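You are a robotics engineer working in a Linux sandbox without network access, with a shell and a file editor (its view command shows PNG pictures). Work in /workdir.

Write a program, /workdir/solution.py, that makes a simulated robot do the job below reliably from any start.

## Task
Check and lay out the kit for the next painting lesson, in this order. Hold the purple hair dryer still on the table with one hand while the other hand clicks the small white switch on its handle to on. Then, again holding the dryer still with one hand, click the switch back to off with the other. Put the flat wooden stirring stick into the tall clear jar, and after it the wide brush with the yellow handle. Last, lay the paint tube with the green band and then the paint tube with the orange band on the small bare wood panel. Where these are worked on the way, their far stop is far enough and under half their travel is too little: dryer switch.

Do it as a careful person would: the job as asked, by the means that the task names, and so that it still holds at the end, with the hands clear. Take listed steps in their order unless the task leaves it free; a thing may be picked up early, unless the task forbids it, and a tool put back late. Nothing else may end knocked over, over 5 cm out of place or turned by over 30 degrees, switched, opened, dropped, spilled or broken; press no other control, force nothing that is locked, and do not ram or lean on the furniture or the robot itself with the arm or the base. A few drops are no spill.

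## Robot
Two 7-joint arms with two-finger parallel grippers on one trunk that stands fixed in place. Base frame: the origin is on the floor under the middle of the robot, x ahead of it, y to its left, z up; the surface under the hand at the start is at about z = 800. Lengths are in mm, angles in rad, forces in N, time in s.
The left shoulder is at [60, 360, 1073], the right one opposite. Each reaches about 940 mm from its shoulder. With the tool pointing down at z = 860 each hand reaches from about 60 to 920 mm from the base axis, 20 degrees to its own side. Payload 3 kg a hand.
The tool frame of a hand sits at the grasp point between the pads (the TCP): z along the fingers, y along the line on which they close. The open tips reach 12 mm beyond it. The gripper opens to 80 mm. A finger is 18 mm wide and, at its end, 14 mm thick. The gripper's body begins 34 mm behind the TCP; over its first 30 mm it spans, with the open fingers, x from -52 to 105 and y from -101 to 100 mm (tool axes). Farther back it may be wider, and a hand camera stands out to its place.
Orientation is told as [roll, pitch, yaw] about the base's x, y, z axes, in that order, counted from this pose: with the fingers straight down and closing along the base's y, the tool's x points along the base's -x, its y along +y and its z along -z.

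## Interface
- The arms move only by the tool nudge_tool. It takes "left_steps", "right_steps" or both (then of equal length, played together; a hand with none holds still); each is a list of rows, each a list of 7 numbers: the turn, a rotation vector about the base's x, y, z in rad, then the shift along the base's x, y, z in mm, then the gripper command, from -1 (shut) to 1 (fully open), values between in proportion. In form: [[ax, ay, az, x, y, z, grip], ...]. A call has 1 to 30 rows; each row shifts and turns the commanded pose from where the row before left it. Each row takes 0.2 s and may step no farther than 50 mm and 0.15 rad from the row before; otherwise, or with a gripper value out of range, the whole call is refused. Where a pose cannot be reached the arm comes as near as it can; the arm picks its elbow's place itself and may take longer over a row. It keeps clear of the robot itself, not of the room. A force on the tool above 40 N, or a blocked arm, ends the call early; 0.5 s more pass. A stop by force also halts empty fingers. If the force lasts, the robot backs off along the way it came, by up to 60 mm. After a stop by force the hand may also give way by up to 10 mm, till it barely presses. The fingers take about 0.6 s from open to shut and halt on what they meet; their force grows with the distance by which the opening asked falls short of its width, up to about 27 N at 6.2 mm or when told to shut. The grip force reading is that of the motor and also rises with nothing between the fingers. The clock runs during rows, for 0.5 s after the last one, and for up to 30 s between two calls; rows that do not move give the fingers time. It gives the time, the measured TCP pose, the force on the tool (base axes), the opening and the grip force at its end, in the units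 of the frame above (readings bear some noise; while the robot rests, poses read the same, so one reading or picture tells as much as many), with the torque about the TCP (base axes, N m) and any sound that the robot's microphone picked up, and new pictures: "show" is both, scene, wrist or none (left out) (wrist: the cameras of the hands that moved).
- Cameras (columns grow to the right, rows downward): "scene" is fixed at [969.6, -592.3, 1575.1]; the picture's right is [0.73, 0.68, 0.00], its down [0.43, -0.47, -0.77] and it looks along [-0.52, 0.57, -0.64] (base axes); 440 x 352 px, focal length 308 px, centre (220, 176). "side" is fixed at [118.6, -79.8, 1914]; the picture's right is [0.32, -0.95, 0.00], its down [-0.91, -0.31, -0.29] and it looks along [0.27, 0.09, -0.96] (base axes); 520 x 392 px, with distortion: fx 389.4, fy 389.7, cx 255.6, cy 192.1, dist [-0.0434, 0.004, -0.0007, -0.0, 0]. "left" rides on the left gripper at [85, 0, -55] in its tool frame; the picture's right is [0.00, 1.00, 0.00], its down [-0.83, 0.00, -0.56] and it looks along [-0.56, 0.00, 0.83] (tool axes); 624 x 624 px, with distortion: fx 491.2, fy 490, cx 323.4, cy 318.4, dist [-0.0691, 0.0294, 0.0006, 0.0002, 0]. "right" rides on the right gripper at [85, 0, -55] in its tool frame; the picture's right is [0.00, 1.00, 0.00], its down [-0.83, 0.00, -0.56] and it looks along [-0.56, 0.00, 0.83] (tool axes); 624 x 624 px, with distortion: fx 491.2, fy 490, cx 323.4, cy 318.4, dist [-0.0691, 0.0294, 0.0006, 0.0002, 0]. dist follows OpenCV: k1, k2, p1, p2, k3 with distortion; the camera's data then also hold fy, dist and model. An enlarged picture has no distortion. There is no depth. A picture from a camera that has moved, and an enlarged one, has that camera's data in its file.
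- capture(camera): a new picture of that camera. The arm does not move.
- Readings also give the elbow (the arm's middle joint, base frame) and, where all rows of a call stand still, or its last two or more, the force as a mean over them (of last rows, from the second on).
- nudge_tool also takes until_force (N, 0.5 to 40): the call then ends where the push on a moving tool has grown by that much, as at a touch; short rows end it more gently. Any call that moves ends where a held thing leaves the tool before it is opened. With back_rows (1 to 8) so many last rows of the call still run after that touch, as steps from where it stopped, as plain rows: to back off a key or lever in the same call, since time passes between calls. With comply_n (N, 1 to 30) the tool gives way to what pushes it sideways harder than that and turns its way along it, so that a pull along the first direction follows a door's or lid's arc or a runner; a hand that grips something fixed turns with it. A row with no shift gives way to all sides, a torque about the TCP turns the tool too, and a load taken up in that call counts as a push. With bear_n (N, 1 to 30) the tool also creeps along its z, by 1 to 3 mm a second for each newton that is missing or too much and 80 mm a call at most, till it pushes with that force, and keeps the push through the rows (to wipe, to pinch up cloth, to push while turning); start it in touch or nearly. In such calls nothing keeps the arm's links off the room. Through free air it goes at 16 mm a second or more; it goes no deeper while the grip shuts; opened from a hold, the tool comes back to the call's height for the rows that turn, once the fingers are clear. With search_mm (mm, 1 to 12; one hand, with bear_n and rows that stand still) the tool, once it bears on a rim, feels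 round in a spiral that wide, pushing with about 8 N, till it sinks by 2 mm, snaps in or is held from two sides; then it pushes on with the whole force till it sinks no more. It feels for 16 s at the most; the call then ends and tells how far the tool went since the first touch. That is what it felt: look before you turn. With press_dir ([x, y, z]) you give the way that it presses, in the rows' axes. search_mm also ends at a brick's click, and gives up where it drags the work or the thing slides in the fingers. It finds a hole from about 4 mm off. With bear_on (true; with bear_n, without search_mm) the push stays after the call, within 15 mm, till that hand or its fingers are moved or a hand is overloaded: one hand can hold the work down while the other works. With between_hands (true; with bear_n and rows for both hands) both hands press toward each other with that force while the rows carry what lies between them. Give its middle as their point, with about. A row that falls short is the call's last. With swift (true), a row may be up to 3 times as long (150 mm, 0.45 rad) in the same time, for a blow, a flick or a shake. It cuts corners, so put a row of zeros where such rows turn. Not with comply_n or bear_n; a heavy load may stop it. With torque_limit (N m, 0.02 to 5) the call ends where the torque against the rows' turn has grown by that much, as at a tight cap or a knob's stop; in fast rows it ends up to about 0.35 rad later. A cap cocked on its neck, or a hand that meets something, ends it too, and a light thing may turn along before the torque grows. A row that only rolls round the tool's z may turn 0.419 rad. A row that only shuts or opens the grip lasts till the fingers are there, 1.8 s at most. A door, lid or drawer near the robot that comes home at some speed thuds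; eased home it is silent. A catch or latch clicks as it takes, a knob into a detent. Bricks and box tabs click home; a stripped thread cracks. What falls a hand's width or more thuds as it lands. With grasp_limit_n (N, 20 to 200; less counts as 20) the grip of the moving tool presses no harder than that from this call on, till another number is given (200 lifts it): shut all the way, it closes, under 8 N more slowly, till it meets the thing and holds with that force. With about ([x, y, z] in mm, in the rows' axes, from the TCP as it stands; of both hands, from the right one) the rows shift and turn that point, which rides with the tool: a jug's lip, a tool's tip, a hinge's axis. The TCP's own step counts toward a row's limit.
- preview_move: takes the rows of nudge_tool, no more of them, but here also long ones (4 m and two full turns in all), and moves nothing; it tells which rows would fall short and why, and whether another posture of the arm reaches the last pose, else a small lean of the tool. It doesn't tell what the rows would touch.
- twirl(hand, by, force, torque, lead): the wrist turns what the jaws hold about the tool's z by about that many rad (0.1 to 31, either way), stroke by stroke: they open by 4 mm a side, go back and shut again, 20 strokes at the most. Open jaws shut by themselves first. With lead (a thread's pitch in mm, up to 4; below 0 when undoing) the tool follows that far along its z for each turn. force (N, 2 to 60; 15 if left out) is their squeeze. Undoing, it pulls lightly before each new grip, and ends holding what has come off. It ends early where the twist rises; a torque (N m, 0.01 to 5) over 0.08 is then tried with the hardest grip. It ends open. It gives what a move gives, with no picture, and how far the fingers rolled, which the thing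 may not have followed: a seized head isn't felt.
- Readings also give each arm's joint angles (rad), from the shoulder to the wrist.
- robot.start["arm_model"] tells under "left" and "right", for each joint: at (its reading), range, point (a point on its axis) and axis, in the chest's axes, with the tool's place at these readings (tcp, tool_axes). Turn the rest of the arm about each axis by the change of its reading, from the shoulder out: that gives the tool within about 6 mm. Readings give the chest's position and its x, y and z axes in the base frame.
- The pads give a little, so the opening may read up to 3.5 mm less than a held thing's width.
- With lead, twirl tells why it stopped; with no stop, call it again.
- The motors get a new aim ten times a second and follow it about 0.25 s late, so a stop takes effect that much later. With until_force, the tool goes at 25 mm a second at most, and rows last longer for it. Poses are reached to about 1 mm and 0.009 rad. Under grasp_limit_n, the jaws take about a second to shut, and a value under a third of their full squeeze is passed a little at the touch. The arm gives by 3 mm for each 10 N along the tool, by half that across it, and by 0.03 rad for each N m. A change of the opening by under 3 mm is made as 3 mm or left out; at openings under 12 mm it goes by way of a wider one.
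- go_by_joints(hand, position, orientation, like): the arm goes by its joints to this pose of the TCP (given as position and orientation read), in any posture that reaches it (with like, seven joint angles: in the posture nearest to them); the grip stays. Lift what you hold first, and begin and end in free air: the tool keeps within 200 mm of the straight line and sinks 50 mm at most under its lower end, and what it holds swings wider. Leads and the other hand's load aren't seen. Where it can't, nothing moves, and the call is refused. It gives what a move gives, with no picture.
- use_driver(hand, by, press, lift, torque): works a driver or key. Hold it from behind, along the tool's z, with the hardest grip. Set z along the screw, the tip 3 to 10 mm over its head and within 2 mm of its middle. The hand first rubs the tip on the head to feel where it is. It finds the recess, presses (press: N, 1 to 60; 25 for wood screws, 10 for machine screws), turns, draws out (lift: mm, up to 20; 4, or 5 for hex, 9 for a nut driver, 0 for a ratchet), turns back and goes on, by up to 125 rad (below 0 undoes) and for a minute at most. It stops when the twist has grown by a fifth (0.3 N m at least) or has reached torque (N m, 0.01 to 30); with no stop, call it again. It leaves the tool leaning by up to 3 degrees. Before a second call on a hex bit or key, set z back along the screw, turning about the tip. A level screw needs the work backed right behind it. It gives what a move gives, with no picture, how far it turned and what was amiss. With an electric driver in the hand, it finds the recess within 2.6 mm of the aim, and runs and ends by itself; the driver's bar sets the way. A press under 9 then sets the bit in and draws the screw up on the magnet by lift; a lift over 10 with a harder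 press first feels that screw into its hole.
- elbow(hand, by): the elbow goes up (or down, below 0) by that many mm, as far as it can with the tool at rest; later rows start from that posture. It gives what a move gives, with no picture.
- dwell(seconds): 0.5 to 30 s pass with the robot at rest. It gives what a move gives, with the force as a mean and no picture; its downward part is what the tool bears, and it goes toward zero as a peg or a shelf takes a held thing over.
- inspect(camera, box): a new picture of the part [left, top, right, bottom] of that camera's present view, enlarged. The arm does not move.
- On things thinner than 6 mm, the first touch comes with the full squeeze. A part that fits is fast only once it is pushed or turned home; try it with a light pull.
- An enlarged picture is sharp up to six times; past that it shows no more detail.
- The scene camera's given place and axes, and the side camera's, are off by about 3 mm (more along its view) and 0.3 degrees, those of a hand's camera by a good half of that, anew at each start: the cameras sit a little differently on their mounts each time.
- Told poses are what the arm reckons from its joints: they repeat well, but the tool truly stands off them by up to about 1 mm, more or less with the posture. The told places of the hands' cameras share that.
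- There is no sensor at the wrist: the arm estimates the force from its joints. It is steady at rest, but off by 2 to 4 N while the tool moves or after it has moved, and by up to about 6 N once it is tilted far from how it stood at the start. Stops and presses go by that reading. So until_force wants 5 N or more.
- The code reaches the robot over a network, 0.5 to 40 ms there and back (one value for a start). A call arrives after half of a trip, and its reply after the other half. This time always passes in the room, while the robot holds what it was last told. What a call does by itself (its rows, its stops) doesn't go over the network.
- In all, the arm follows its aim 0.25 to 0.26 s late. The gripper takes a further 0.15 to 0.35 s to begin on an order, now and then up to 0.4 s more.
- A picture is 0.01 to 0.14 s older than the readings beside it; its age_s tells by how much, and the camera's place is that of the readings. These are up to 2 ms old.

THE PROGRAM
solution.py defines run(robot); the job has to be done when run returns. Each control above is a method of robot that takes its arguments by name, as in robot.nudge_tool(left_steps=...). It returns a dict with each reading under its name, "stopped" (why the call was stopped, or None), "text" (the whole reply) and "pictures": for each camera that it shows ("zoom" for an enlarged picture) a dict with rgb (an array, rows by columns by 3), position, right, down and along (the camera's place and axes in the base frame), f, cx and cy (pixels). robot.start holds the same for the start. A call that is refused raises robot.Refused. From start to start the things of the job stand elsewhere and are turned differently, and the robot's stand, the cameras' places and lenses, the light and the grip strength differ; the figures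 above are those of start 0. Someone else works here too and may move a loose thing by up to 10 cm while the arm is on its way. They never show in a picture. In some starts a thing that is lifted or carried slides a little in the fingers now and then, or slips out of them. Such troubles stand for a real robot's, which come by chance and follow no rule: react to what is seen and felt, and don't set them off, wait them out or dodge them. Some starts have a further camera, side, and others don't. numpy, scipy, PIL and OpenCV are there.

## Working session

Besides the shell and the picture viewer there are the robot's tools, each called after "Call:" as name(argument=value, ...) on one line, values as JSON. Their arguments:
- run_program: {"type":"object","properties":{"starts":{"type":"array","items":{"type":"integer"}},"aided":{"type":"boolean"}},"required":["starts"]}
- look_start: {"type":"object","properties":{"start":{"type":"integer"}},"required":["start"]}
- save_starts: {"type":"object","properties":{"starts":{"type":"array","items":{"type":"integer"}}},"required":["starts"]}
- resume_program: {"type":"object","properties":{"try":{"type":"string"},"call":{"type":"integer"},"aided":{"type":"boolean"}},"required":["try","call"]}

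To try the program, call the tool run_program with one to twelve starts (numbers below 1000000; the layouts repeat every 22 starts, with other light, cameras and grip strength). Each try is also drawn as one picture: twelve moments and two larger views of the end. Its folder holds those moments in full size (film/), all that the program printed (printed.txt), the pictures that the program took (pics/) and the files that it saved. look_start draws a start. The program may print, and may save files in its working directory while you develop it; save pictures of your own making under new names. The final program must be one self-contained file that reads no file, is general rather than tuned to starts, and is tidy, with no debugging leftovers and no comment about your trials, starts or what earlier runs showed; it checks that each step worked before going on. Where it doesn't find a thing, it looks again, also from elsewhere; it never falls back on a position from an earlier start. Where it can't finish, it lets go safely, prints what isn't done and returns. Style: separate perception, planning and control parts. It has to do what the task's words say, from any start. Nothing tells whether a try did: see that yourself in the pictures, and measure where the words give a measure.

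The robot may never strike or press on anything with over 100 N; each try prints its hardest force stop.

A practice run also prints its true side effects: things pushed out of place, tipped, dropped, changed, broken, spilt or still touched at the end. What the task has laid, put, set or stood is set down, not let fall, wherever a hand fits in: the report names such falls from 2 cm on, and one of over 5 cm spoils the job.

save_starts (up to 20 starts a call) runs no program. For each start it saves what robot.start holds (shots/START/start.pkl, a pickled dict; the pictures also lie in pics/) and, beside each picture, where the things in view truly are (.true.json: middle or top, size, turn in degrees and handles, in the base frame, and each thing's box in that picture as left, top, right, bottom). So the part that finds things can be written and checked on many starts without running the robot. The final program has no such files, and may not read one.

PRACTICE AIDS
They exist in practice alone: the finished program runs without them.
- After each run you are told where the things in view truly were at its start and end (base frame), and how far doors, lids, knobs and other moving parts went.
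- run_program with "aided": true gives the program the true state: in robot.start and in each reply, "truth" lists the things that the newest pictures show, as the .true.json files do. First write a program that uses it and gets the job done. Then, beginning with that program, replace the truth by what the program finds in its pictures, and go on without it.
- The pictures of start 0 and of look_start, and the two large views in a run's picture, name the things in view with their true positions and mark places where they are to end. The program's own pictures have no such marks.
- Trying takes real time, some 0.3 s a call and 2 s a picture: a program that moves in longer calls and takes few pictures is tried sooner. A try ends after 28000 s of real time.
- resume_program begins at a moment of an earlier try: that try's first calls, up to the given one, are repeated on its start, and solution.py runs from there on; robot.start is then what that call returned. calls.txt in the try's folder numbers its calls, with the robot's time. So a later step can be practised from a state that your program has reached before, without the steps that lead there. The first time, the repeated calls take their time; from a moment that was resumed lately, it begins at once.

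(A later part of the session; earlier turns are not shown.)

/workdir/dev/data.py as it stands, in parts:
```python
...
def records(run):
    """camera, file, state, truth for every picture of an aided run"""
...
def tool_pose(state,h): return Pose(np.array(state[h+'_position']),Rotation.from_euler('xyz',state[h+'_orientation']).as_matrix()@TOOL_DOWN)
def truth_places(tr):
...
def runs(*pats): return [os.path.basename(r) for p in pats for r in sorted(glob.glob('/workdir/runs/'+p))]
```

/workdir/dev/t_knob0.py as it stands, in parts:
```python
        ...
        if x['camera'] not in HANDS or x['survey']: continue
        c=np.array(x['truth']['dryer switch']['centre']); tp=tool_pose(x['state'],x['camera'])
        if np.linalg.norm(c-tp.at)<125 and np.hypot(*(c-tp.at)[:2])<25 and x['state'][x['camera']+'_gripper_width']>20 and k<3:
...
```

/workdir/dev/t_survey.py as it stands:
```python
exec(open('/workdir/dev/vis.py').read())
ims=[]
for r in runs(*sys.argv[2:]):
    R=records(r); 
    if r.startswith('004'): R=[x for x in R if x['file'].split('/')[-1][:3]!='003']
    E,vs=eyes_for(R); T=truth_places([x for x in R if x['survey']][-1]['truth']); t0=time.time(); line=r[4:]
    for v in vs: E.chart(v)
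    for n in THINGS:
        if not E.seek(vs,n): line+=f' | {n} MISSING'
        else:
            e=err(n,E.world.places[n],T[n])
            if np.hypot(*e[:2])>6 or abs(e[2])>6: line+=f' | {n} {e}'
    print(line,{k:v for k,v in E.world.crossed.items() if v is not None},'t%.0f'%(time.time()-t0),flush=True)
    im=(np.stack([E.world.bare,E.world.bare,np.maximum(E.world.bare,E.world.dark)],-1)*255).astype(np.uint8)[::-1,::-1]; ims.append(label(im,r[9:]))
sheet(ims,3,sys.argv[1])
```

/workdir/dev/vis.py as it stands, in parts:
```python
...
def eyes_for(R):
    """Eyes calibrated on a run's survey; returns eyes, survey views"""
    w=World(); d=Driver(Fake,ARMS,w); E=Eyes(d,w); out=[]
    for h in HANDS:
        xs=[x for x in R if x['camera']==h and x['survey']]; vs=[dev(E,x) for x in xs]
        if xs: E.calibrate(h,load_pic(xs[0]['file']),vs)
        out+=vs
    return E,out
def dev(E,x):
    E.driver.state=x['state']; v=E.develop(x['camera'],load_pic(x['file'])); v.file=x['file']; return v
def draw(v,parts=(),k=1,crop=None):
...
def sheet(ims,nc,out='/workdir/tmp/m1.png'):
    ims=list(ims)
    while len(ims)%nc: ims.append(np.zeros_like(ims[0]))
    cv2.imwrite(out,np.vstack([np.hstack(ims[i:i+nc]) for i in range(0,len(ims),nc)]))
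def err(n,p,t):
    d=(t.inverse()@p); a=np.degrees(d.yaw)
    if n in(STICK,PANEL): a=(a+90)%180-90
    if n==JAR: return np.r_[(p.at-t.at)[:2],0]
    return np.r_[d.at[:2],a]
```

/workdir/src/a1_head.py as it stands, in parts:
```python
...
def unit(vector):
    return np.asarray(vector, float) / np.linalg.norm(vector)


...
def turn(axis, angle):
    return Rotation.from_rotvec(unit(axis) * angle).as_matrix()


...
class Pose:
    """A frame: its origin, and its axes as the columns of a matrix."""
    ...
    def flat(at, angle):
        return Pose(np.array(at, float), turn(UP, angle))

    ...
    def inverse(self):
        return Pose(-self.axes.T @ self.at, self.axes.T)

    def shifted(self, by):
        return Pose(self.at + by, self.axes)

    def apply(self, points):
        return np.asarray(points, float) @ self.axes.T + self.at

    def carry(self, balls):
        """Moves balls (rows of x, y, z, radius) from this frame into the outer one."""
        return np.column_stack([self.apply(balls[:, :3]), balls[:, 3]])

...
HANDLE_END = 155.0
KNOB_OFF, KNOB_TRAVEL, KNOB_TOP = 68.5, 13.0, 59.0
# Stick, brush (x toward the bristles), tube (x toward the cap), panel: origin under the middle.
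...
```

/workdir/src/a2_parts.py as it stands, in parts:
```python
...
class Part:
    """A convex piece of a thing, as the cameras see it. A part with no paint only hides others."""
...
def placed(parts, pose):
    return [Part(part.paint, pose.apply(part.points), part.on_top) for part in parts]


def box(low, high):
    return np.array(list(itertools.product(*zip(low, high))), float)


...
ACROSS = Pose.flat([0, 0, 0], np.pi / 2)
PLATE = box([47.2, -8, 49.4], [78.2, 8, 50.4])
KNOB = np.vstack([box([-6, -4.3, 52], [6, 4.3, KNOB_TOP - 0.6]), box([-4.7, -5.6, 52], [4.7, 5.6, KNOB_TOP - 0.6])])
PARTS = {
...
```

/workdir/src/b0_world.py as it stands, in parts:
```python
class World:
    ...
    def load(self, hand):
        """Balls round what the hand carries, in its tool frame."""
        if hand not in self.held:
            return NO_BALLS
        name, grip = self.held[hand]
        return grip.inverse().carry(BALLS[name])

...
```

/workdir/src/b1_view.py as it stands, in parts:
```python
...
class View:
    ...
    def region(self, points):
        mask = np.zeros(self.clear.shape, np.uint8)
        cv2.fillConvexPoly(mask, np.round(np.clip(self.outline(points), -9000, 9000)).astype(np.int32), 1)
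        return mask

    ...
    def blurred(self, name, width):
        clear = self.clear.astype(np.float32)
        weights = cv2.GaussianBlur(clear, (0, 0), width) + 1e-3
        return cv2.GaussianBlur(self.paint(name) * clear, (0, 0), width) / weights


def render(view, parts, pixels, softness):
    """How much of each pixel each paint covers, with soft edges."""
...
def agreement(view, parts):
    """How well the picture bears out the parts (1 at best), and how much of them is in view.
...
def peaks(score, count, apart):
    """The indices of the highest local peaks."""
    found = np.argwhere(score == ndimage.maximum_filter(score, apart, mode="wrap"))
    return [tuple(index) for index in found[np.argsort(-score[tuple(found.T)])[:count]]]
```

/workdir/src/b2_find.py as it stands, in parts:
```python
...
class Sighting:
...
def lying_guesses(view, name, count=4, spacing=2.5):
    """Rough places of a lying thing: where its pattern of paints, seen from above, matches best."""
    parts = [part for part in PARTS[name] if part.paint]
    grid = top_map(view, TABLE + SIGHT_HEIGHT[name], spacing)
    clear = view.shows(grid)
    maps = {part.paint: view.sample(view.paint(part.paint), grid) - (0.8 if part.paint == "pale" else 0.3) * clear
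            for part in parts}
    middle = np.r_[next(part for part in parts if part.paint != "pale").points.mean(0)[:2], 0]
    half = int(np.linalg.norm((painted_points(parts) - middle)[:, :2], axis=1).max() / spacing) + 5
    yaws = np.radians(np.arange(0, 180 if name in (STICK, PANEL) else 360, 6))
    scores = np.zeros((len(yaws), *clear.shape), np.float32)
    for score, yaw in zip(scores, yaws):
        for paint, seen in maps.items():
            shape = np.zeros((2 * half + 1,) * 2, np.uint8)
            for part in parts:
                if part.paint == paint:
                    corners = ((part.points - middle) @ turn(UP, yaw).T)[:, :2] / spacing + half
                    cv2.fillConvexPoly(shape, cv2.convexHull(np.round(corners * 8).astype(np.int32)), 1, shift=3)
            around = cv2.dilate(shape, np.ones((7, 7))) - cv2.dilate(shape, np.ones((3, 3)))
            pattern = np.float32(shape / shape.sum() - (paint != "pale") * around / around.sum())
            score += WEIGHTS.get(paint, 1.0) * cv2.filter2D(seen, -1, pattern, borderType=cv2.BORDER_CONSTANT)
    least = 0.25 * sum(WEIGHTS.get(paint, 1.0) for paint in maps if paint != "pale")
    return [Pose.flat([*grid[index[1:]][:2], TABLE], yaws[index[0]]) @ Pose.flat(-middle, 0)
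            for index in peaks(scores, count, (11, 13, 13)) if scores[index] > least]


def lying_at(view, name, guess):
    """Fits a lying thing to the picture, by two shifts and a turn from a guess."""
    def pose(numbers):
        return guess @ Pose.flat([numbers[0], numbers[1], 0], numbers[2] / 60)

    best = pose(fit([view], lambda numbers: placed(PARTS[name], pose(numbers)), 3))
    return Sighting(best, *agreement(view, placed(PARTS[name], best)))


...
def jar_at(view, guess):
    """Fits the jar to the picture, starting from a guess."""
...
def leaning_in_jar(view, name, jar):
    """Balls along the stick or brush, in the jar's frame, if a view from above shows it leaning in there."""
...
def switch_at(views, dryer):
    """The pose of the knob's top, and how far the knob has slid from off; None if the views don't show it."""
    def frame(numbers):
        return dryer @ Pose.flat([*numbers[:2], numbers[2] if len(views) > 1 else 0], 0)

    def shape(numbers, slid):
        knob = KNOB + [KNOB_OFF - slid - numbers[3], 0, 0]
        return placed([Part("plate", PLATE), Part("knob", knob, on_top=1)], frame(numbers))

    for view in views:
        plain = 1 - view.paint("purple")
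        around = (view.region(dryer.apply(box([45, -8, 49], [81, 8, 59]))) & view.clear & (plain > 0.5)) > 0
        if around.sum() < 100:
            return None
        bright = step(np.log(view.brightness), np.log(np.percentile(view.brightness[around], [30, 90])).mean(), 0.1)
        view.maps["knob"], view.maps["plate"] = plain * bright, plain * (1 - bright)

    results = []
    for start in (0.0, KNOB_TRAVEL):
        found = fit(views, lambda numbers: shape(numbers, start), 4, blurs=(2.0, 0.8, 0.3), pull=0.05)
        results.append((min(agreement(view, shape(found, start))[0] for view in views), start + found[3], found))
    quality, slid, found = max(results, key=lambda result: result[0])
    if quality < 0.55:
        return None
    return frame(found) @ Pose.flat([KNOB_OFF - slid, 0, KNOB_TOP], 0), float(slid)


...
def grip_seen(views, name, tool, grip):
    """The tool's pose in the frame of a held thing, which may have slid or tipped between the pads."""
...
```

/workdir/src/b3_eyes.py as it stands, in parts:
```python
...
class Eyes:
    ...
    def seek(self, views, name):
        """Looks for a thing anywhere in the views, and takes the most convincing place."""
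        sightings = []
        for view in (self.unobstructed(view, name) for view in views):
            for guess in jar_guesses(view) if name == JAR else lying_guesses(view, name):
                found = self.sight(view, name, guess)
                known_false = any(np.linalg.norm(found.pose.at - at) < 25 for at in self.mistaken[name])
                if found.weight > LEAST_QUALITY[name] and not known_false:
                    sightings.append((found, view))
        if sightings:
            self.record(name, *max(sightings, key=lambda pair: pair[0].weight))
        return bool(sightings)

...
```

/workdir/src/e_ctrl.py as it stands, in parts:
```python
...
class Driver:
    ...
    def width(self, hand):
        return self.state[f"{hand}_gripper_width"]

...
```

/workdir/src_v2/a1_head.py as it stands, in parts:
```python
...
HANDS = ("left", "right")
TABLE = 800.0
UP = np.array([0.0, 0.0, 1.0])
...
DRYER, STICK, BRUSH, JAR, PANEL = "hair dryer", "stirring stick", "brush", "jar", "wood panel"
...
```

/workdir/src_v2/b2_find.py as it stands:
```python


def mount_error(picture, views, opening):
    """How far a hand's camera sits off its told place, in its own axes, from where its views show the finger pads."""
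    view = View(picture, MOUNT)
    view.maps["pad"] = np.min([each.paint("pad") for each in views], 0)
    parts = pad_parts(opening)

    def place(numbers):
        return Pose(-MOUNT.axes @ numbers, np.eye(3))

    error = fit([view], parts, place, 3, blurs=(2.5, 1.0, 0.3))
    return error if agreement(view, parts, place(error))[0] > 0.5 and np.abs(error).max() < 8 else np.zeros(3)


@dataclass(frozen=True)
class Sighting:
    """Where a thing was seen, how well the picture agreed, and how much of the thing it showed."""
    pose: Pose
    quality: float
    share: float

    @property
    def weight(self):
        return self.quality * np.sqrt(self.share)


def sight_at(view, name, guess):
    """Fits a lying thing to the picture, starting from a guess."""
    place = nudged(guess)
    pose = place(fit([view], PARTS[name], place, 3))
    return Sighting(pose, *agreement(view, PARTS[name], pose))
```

View /workdir/tmp/m2.png

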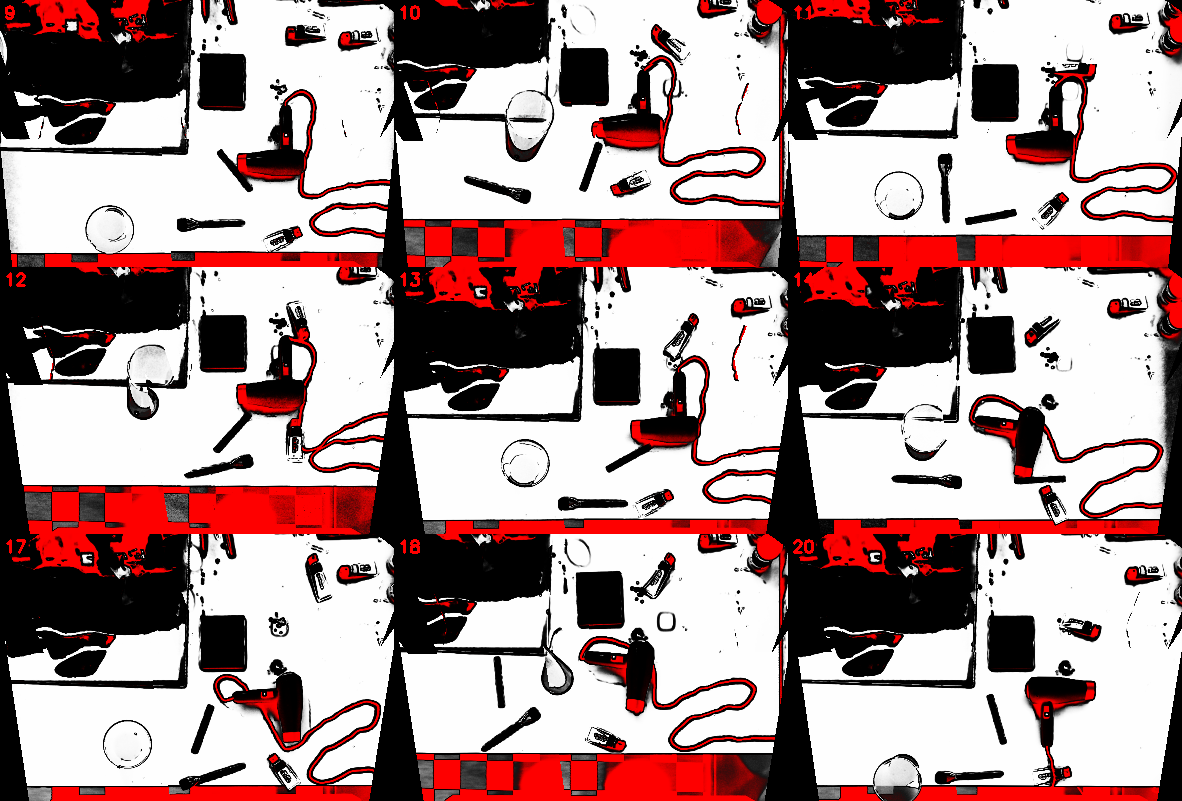

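```bash
cd /workdir && python -m cProfile -s cumtime dev/t_survey.py tmp/m1.png '007_start12' | head -45 | cut -c1-130
```

```text
start12 {} t28
         2363002 function calls (2344409 primitive calls) in 29.275 seconds

   Ordered by: cumulative time

   ncalls  tottime  percall  cumtime  percall filename:lineno(function)
    544/1    0.011    0.000   29.317   29.317 {built-in method builtins.exec}
        1    0.002    0.002   29.317   29.317 t_survey.py:1(<module>)
        7    0.003    0.000   27.996    3.999 b3_eyes.py:66(seek)
       24    0.519    0.022   16.841    0.702 b2_find.py:31(lying_guesses)
     2400   10.728    0.004   10.728    0.004 {filter2D}
       86    0.002    0.000    9.621    0.112 b3_eyes.py:58(sight)
       74    0.003    0.000    9.504    0.128 b2_find.py:57(lying_at)
       76    0.088    0.001    8.931    0.118 b1_view.py:138(fit)
      228    0.007    0.000    7.259    0.032 _util.py:684(inner)
      228    0.024    0.000    7.250    0.032 least_squares.py:266(least_squares)
     3134    0.009    0.000    6.391    0.002 least_squares.py:262(__call__)
     7667    0.122    0.000    6.252    0.001 b1_view.py:154(misfit)
     7743    1.635    0.000    6.212    0.001 b1_view.py:117(render)
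      228    0.003    0.000    6.044    0.027 trf.py:113(trf)
      228    0.098    0.000    6.039    0.026 trf.py:415(trf_no_bounds)
     1511    0.076    0.000    4.947    0.003 b1_view.py:161(slopes)
       28    0.081    0.003    4.280    0.153 b1_view.py:214(peaks)
     1511    0.007    0.000    4.247    0.003 _differentiable_functions.py:739(jac)
     1511    0.010    0.000    4.214    0.003 _differentiable_functions.py:702(_update_jac)
     1283    0.015    0.000    4.201    0.003 _differentiable_functions.py:438(__call__)
       28    0.000    0.000    3.953    0.141 _filters.py:1874(maximum_filter)
       28    0.002    0.000    3.952    0.141 _filters.py:1735(_min_or_max_filter)
       80    0.002    0.000    3.920    0.049 _filters.py:1678(maximum_filter1d)
       80    3.917    0.049    3.917    0.049 {built-in method scipy.ndimage._nd_image.min_or_max_filter1d}
   130130    3.296    0.000    3.296    0.000 {method 'reduce' of 'numpy.ufunc' objects}
    45381    0.026    0.000    3.010    0.000 {method 'min' of 'numpy.ndarray' objects}
    45381    0.015    0.000    2.984    0.000 _methods.py:45(_amin)
       28    0.295    0.011    1.567    0.056 b2_find.py:75(jar_scores)
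       72    0.005    0.000    1.530    0.021 __init__.py:1(<module>)
        4    0.005    0.001    1.477    0.369 b2_find.py:95(jar_guesses)
     1851    0.009    0.000    1.474    0.001 _differentiable_functions.py:696(_update_fun)
     1623    0.010    0.000    1.453    0.001 _differentiable_functions.py:413(__call__)
     1623    0.006    0.000    1.274    0.001 _differentiable_functions.py:732(fun)
    23862    1.252    0.000    1.258    0.000 b1_view.py:28(project)
      471    0.179    0.000    1.234    0.003 b1_view.py:111(blurred)
       56    0.290    0.005    1.177    0.021 b2_find.py:66(edge_match)
      228    0.015    0.000    1.105    0.005 _differentiable_functions.py:533(__init__)
      960    1.043    0.001    1.043    0.001 {GaussianBlur}
       76    0.040    0.001    0.757    0.010 b1_view.py:169(agreement)
```

```bash
cd /workdir && python - <<'E'
s=open('src/b2_find.py').read()
old=s[s.index('    return [Pose.flat([*grid[index[1:]][:2], TABLE], yaws[index[0]])'):s.index('def lying_at')]
new='''    sectors = scores.reshape(-1, 10, *clear.shape)
    best, guesses = sectors.max(1), []
    for sector, row, column in peaks(best, count, (3, 13, 13)):
        if best[sector, row, column] > least:
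            yaw = yaws[10 * sector + sectors[sector, :, row, column].argmax()]
            guesses.append(Pose.flat([*grid[row, column, :2], TABLE], yaw) @ Pose.flat(-middle, 0))
    return guesses


'''
s=s.replace(old,new)
open('src/b2_find.py','w').write(s)
s=open('src/b3_eyes.py').read()
s=s.replace('''                    sightings.append((found, view))
''','''                    sightings.append((found, view))
            if any(found.weight > 0.93 for found, _ in sightings):
                break
''')
open('src/b3_eyes.py','w').write(s)
E
cat > dev/t_knob.py <<'E'
exec(open('/workdir/dev/vis.py').read())
for r in runs('007*'):
    R=records(r); E,vs=eyes_for(R); prev=None
    for x in R:
        if x['camera'] not in HANDS or x['survey']: continue
        t=x['truth']['dryer switch']; c=np.array(t['centre']); tp=tool_pose(x['state'],x['camera'])
        if np.linalg.norm(c-tp.at)<125 and np.hypot(*(c-tp.at)[:2])<25 and x['state'][x['camera']+'_gripper_width']>20:
            v=dev(E,x); D=truth_places(x['truth'])[DRYER]; s=lying_at(v,DRYER,D@Pose.flat([2,2,0],.02))
            line='%s h%.0f dryer %s q%.2f sh%.2f'%(x['file'][18:].replace('/pics/',' '),tp.at[2]-c[2],err(DRYER,s.pose,D),s.quality,s.share)
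            for views in ([v],[prev[0],v]) if prev and prev[1]==t['now'] else ([v],):
                t0=time.time(); k=switch_at(views,s.pose)
                line+=' | None' if k is None else ' | %s slid %.1f/%.0f'%(D.axes.T@(k[0].at-c),k[1],t['now'])
            print(line); prev=(v,t['now'])
E
cat > dev/t_injar.py <<'E'
exec(open('/workdir/dev/vis.py').read())
ims=[]
for r in runs('007*'):
    R=records(r); E,vs=eyes_for(R)
    for x in R:
        if x['camera'] not in HANDS: continue
        tp=tool_pose(x['state'],x['camera']); J=truth_places(x['truth'])[JAR]; w=x['state'][x['camera']+'_gripper_width']
        if w>70 and tp.at[2]>1080:
            v=dev(E,x); s=jar_at(v,J)
            if s.share>.95:
                t0=time.time(); res={n:leaning_in_jar(v,n,s.pose) for n in (STICK,BRUSH)}
                print(x['file'][18:],[None if b is None else (s.pose.carry(b)[:,:3].mean(0)-x['truth'][k]['centre']).round() for b,k in zip(res.values(),('stirring stick','yellow gesso brush'))],[x['truth'][k]['centre'][2] for k in ('stirring stick','yellow gesso brush')],'t%.1f'%(time.time()-t0))
        elif w<17 and x['state'][x['camera']+'_grip_force']>10 and not 10<w<13 and np.hypot(*(tp.at-J.at)[:2])<80 and tp.at[2]>1050:
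            n,k=(STICK,'stirring stick') if w>10 else (BRUSH,'yellow gesso brush')
            # the grip from the grasp
            g=[y for y in R if y['camera']==x['camera'] and y['call']<x['call'] and n in truth_places(y['truth'])][-1]
            log=pickle.load(open('/workdir/runs/'+r+'/log.pkl','rb')); st=[l[2] for l in log[g['call']:] if l[2].get(x['camera']+'_grip_force',0)>10][0]
            grip=truth_places(g['truth'])[n].inverse()@tool_pose(st,x['camera']); v=dev(E,x)
            out=[]
            for d in ([0,0,0],[6,0,0],[0,0,.15],[-5,2,-.2]):
                g0=Pose(grip.at+[d[0],0,d[1]],turn([0,1,0],d[2])@grip.axes); g1=grip_seen([v],n,tp,g0); o=tp@g1.inverse()
                out.append((o.at-x['truth'][k]['centre']).round())
            print('   in hand',n,gd(grip),*out,'q',np.round(agreement(v,placed(PARTS[n],tp@grip.inverse())),2))
E
python dev/t_knob.py > tmp/o1.txt 2>&1 & python dev/t_injar.py > tmp/o2.txt 2>&1; wait; cat tmp/o1.txt tmp/o2.txt
```

```text
start12 017_right.png h110 dryer [-0.43 -0.26 -0.52] q0.92 sh0.60 | [ 3.04 -0.83  4.  ] slid -4.8/0
start12 020_right.png h30 dryer [ 0.17 -0.49 -0.37] q0.92 sh0.39 | [ 6.85 -0.79  4.  ] slid -7.2/0 | [ 3.67 -0.88  5.56] slid -5.0/0
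start12 028_right.png h69 dryer [ 0.12  0.02 -0.74] q0.93 sh0.60 | [ 1.69 -0.68  4.  ] slid 10.8/13
start12 031_right.png h30 dryer [-0.96  0.11 -0.7 ] q0.91 sh0.43 | [ 4.74 -0.75  4.  ] slid 7.9/13 | [ 3.19 -0.66  3.09] slid 10.0/13
start12 039_right.png h70 dryer [-0.34 -0.26 -0.56] q0.91 sh0.55 | [ 4.6  -0.83  4.  ] slid -6.2/0
start13 017_right.png h110 dryer [1.16 0.15 0.19] q0.93 sh0.60 | [4.35 0.24 4.  ] slid -5.2/0
start13 020_right.png h30 dryer [0.87 0.39 0.05] q0.91 sh0.41 | [6.5  0.34 4.  ] slid -6.6/0 | [3.85 0.17 5.37] slid -5.0/0
start13 028_right.png h70 dryer [1.68 0.11 0.06] q0.93 sh0.62 | [3.97 0.36 4.  ] slid 9.3/13
start13 031_right.png h29 dryer [1.01 0.26 0.04] q0.91 sh0.48 | [6.51 0.33 4.  ] slid 7.6/13 | [4.65 0.33 4.12] slid 9.0/13
start13 039_right.png h70 dryer [1.28 0.29 0.28] q0.92 sh0.55 | [5.27 0.59 4.  ] slid -5.9/0
start14 017_right.png h113 dryer [ 0.51 -0.04  0.19] q0.94 sh0.59 | [ 0.46 -0.03  7.  ] slid -2.4/-0
start14 020_right.png h30 dryer [ 0.89  0.07 -0.05] q0.90 sh0.36 | [-0.52 -0.06  7.  ] slid -1.6/-0 | [1.72 0.16 4.45] slid -2.3/-0
start14 028_right.png h69 dryer [0.46 0.02 0.24] q0.92 sh0.57 | [-0.59  0.28  6.  ] slid 11.3/13
start14 031_right.png h30 dryer [ 1.09  0.06 -0.11] q0.90 sh0.39 | [0.09 0.29 6.  ] slid 10.8/13 | [3.04 0.52 2.44] slid 10.7/13
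start14 039_right.png h70 dryer [0.59 0.03 0.3 ] q0.94 sh0.50 | [-0.27  0.24  7.  ] slid -2.0/0
start17 018_right.png h111 dryer [ 1.14 -0.48 -0.44] q0.91 sh0.60 | [ 3.22 -1.37  5.  ] slid -3.1/-0
start17 021_right.png h30 dryer [ 1.04 -0.4  -0.46] q0.93 sh0.38 | [ 3.85 -0.9   5.  ] slid -3.1/-0 | [ 3.29 -1.12  5.06] slid -2.9/-0
start17 029_right.png h68 dryer [ 0.06 -0.93 -0.35] q0.94 sh0.60 | [ 2.22 -1.36  4.  ] slid 10.7/13
start17 032_right.png h30 dryer [-0.16 -0.61 -0.61] q0.94 sh0.42 | [ 4.33 -1.25  4.  ] slid 10.1/13 | [ 4.96 -1.21  1.92] slid 10.9/13
start17 040_right.png h70 dryer [ 0.43 -0.9   0.01] q0.92 sh0.55 | [ 3.14 -1.24  4.  ] slid -3.5/-0
start18 017_right.png h111 dryer [-0.94 -0.73 -0.04] q0.94 sh0.60 | [ 0.99 -0.35  5.  ] slid -3.6/0
start18 020_right.png h31 dryer [-0.96 -0.7  -0.14] q0.93 sh0.39 | [ 0.7  -0.34  5.  ] slid -2.9/0 | [ 1.14 -0.29  4.36] slid -3.2/0
start18 028_right.png h68 dryer [-0.85 -0.51  0.08] q0.95 sh0.58 | [ 0.8 -0.5  5. ] slid 10.1/13
start18 031_right.png h31 dryer [-0.95 -0.39 -0.14] q0.93 sh0.44 | [ 1.84 -0.51  5.  ] slid 9.5/13 | [ 2.98 -0.37  2.35] slid 10.3/13
start18 039_right.png h70 dryer [-0.51 -0.41  0.4 ] q0.94 sh0.53 | [ 1.22 -0.67  5.  ] slid -3.5/0
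start20 019_left.png h111 dryer [-1.03  0.56 -0.19] q0.94 sh0.59 | [0.95 0.05 5.  ] slid -2.0/0
start20 022_left.png h29 dryer [ 0.1   0.37 -0.3 ] q0.94 sh0.40 | [ 0.91 -0.02  5.  ] slid -2.0/0 | [1.64 0.08 3.94] slid -2.1/0
start20 030_left.png h70 dryer [-0.35  0.57 -0.2 ] q0.93 sh0.58 | [ 0.12 -0.01  5.  ] slid 11.8/13
start20 033_left.png h30 dryer [ 0.15  0.71 -0.34] q0.94 sh0.42 | [0.64 0.26 5.  ] slid 11.9/13 | [0.68 0.13 4.58] slid 11.8/13
start20 041_left.png h70 dryer [-0.69  0.26  0.26] q0.93 sh0.52 | [1.48 0.29 5.  ] slid -2.1/-0
start12/pics/002_left.png [None, None] [801.0, 805.0] t0.1
   in hand stirring stick x65 z16 p-0.70 r-0.00 s-1 [3. 1. 0.] [ 2.  0. -2.] [10.  8.  1.] [-4. -6.  6.] q [0.9  0.63]
start12/pics/079_right.png [array([2., 4., 1.]), None] [877.0, 805.0] t0.1
   in hand brush x-70 z15 p0.30 r-0.00 s+1 [-3.  3.  3.] [-4.  4.  9.] [-0.  1.  5.] [-14.  15.  -1.] q [0.92 0.37]
start12/pics/114_right.png [array([2., 4., 1.]), array([-1.,  3.,  1.])] [877.0, 899.0] t0.1
start13/pics/002_left.png [None, None] [801.0, 805.0] t0.1
   in hand stirring stick x-65 z16 p0.80 r-0.00 s+1 [0. 2. 0.] [0. 2. 6.] [1. 3. 0.] [0. 2. 0.] q [0.97 0.69]
start13/pics/080_right.png [array([2., 2., 0.]), None] [878.0, 805.0] t0.1
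   in hand brush x-70 z14 p0.30 r-0.00 s+1 [-5.  3. -1.] [-6.  3.  5.] [ 5. -2.  1.] [-2.  1. -4.] q [0.92 0.43]
start13/pics/117_left.png [array([3., 1., 1.]), array([-3.,  2.,  2.])] [879.0, 898.0] t0.1
start14/pics/002_left.png [None, None] [801.0, 805.0] t0.1
   in hand stirring stick x65 z15 p-0.80 r-0.00 s-1 [ 0.  0. -0.] [ 4.  0. -1.] [ 4.  0. -1.] [10.  0.  4.] q [0.94 0.66]
start14/pics/081_left.png [array([-4., -2.,  1.]), None] [878.0, 805.0] t0.1
start17/pics/002_left.png [None, None] [801.0, 805.0] t0.1
   in hand stirring stick x65 z15 p-0.80 r-0.00 s-1 [-1.  2. -1.] [ 0.  5. -0.] [-0.  4. -0.] [-5. -7.  3.] q [0.95 0.67]
start17/pics/082_right.png [array([1., 6., 1.]), None] [878.0, 805.0] t0.1
   in hand brush x-70 z15 p0.30 r0.00 s+1 [-4.  1. -1.] [-6.  2.  5.] [ 5. -3.  0.] [-1. -0. -2.] q [0.95 0.42]
start17/pics/119_left.png [array([3., 3., 1.]), array([-6.,  1.,  3.])] [878.0, 898.0] t0.1
start18/pics/002_left.png [None, None] [801.0, 805.0] t0.1
   in hand stirring stick x-65 z15 p0.80 r0.00 s+1 [ 1. -1.  1.] [-2.  1.  1.] [-2.  1.  1.] [-3.  1.  1.] q [0.97 0.68]
start18/pics/080_left.png [array([-7.,  1.,  2.]), None] [878.0, 805.0] t0.1
start20/pics/002_left.png [None, None] [801.0, 805.0] t0.1
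   in hand stirring stick x-65 z15 p0.80 r-0.01 s+1 [ 1.  1. -0.] [ 1.  1. -0.] [-3. -8. -1.] [ 1.  1. -0.] q [0.96 0.68]
start20/pics/083_right.png [array([2., 3., 1.]), None] [878.0, 805.0] t0.1
   in hand brush x-70 z15 p0.30 r0.00 s+1 [-4.  2. -1.] [-6.  3.  5.] [ 5. -2.  0.] [-19.   8.  -5.] q [0.89 0.41]
start20/pics/120_left.png [array([1., 3., 1.]), array([-10.,   4.,   5.])] [878.0, 898.0] t0.1
```

```bash
cd /workdir && cat > dev/t_knob2.py <<'E'
exec(open('/workdir/dev/vis.py').read())
data=[]
for ri,r in enumerate(runs('006*','007*')):
    R=records(r); E,vs=eyes_for(R)
    if not vs:
        E0,_=eyes_for(records('004_start0')); E.errors=E0.errors
    for x in R:
        if x['camera'] not in HANDS or x['survey']: continue
        t=x['truth']['dryer switch']; c=np.array(t['centre']); tp=tool_pose(x['state'],x['camera'])
        if np.linalg.norm(c-tp.at)<125 and np.hypot(*(c-tp.at)[:2])<25 and x['state'][x['camera']+'_gripper_width']>20:
            v=dev(E,x); D=truth_places(x['truth'])[DRYER]; switch_at([v],D)
            ax=-np.array(t['axis']); y=unit(np.cross(UP,ax)); F=Pose(c+ax*t['now'],np.column_stack([unit(ax),y,np.cross(unit(ax),y)]))
            band=cv2.dilate(v.region(F.apply(box([-24,-9,-6],[12,9,5]))),np.ones((9,9)))&v.clear
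            rows,cols=np.nonzero(band); k=np.random.default_rng(0).permutation(len(rows))[:2500]; rows,cols=rows[k],cols[k]
            data.append((ri,v,F,t['now'],np.column_stack([cols,rows]).astype(float),{p:v.blurred(p,1.5)[rows,cols] for p in('knob','plate')}))
    print(r,F.axes[:,0],(D.inverse()@F).at)
def shape(p,F,now,off):
    kx,top,low,hx,hy,p0,p1,pz,py=p[:9]
    kn=np.vstack([box([-hx,-hy+1.3,low],[hx,hy-1.3,top]),box([-hx+1.3,-hy,low],[hx-1.3,hy,top])])+[kx-now,0,0]
    return placed([Part('plate',box([p0,-py,pz-1],[p1,py,pz])),Part('knob',kn,1)],F.shifted(F.axes@off))
def res(p):
    out=[p[9:]*1.5]
    for ri,v,F,now,px,seen in data:
        for k,c in render(v,shape(p,F,now,p[9+3*ri:12+3*ri]),px,2.2).items(): out.append(c-seen[k])
    return np.concatenate(out)
p=np.r_[0,4,-3,6,5.6,-21.3,9.7,-4.6,8,np.zeros(21)]
def jac(p):
    r=res(p); return np.column_stack([(res(p+.03*e)-r)/.03 for e in np.eye(len(p))])
p=optimize.least_squares(res,p,jac,max_nfev=25).x; print(p[:9]); print(p[9:].reshape(-1,3))
sheet([draw(v,shape(p,F,now,p[9+3*ri:12+3*ri]),1,(F.at,200)) for ri,v,F,now,_,_ in data[:24]],8)
E
python dev/t_knob2.py
```

```text
006_start0 [ 1. -0. -0.] [68.5  0.  55. ]
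007_start12 [ 1. -0. -0.] [68.5  0.  55. ]
007_start13 [ 1.   -0.01 -0.  ] [69.16  0.16 55.  ]
007_start14 [ 0.17  0.98 -0.05] [70.21  0.29 52.  ]
007_start17 [-0.05  1.   -0.  ] [68.55  0.48 55.  ]
007_start18 [ 0.11  0.99 -0.02] [69.09  0.89 54.  ]
007_start20 [-1.   -0.01 -0.  ] [68.5  0.  54. ]
[  0.43   3.59   0.46   5.02   6.05 -23.33   8.94  -2.75   7.7 ]
[[ 0.01  0.03 -0.99]
 [-0.27 -0.88  0.6 ]
 [ 0.48  0.14  0.99]
 [-0.21  0.24 -0.22]
 [ 0.92 -1.25  0.07]
 [-0.93 -0.48 -0.07]
 [-0.    0.08 -0.34]]
```

View /workdir/tmp/m1.png

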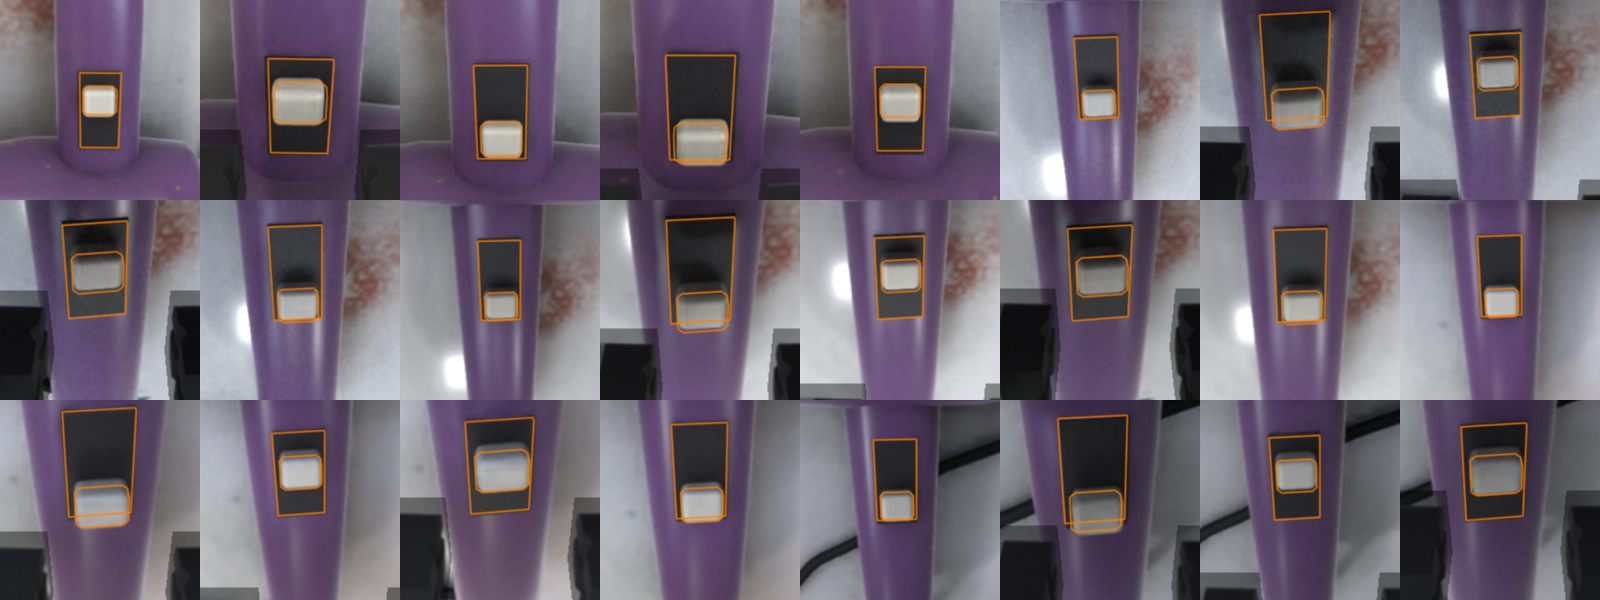

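```bash
cd /workdir && python - <<'E'
s=open('src/a2_parts.py').read()
s=s.replace("PLATE = box([47.2, -8, 49.4], [78.2, 8, 50.4])","PLATE = box([45.3, -7.7, 51.3], [77.5, 7.7, 52.3])")
s=s.replace("KNOB = np.vstack([box([-6, -4.3, 52], [6, 4.3, KNOB_TOP - 0.6]), box([-4.7, -5.6, 52], [4.7, 5.6, KNOB_TOP - 0.6])])",
"KNOB = np.vstack([box([-5, -4.7, 55.5], [5, 4.7, KNOB_TOP]), box([-3.7, -6, 55.5], [3.7, 6, KNOB_TOP])])")
open('src/a2_parts.py','w').write(s)
s=open('src/a1_head.py').read()
s=s.replace("KNOB_OFF, KNOB_TRAVEL, KNOB_TOP = 68.5, 13.0, 59.0","KNOB_OFF, KNOB_TRAVEL, KNOB_TOP, KNOB_WIDTH = 69.0, 13.0, 58.6, 11.5")
open('src/a1_head.py','w').write(s)
s=open('src/b2_find.py').read()
s=s.replace("box([45, -8, 49], [81, 8, 59])","box([44, -8, 52], [79, 8, KNOB_TOP])")
open('src/b2_find.py','w').write(s)
E
python dev/t_knob.py | cut -d' ' -f1,3- | sed 's/dryer.*sh0...//'
```

```text
start12 h110  | [ 0.55 -0.9   3.6 ] slid -0.6/0
start12 h30  | [ 2.82 -0.95  3.6 ] slid -2.1/0 | [ 1.41 -0.95  4.51] slid -1.1/0
start12 h69  | [ 0.87 -0.77  3.6 ] slid 12.1/13
start12 h30  | [ 1.68 -0.81  3.6 ] slid 11.2/13 | [ 1.2  -0.8   3.56] slid 11.8/13
start12 h70  | [ 1.53 -0.96  3.6 ] slid -1.6/0
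start13 h110  | [1.74 0.15 3.6 ] slid -0.9/0
start13 h30  | [2.56 0.19 3.6 ] slid -1.6/0 | [1.28 0.08 4.73] slid -1.0/0
start13 h70  | [1.91 0.22 3.6 ] slid 12.0/13
start13 h29  | [3.32 0.2  3.6 ] slid 11.0/13 | [1.34 0.1  4.9 ] slid 11.7/13
start13 h70  | [2.26 0.38 3.6 ] slid -1.4/0
start14 h113  | [-1.32 -0.06  6.6 ] slid 0.7/-0
start14 h30  | [-3.79 -0.15  6.6 ] slid 2.6/-0 | [0.01 0.09 3.41] slid 0.9/-0
start14 h69  | [-1.65  0.25  5.6 ] slid 13.1/13
start14 h30  | [-2.07  0.13  5.6 ] slid 13.2/13 | [0.84 0.4  2.65] slid 12.8/13
start14 h70  | [-2.27  0.12  6.6 ] slid 1.3/0
start17 h111  | [ 1.28 -1.44  4.6 ] slid 0.4/-0
start17 h30  | [ 0.94 -0.94  4.6 ] slid 0.8/-0 | [ 1.33 -1.16  4.37] slid 0.5/-0
start17 h68  | [ 0.58 -1.37  3.6 ] slid 12.9/13
start17 h30  | [ 2.   -1.36  3.6 ] slid 12.5/13 | [ 1.91 -1.36  3.37] slid 12.8/13
start17 h70  | [ 0.89 -1.29  3.6 ] slid 0.2/-0
start18 h111  | [-1.25 -0.42  4.6 ] slid 0.1/0
start18 h31  | [-2.18 -0.42  4.6 ] slid 1.0/0 | [-0.81 -0.37  3.45] slid 0.2/0
start18 h68  | [-1.09 -0.59  4.6 ] slid 12.6/13
start18 h31  | [-0.92 -0.63  4.6 ] slid 12.4/13 | [ 0.34 -0.5   2.98] slid 12.5/13
start18 h70  | [-1.16 -0.76  4.6 ] slid 0.3/0
start20 h111  | [-0.59 -0.02  4.6 ] slid 1.0/0
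start20 h29  | [-2.13 -0.18  4.6 ] slid 2.1/0 | [0.07 0.   2.71] slid 1.1/0
start20 h70  | [-1.23 -0.12  4.6 ] slid 13.7/13
start20 h30  | [-1.38  0.12  4.6 ] slid 14.2/13 | [-1.59 -0.01  4.88] slid 14.0/13
start20 h70  | [-0.56  0.13  4.6 ] slid 1.2/-0
```

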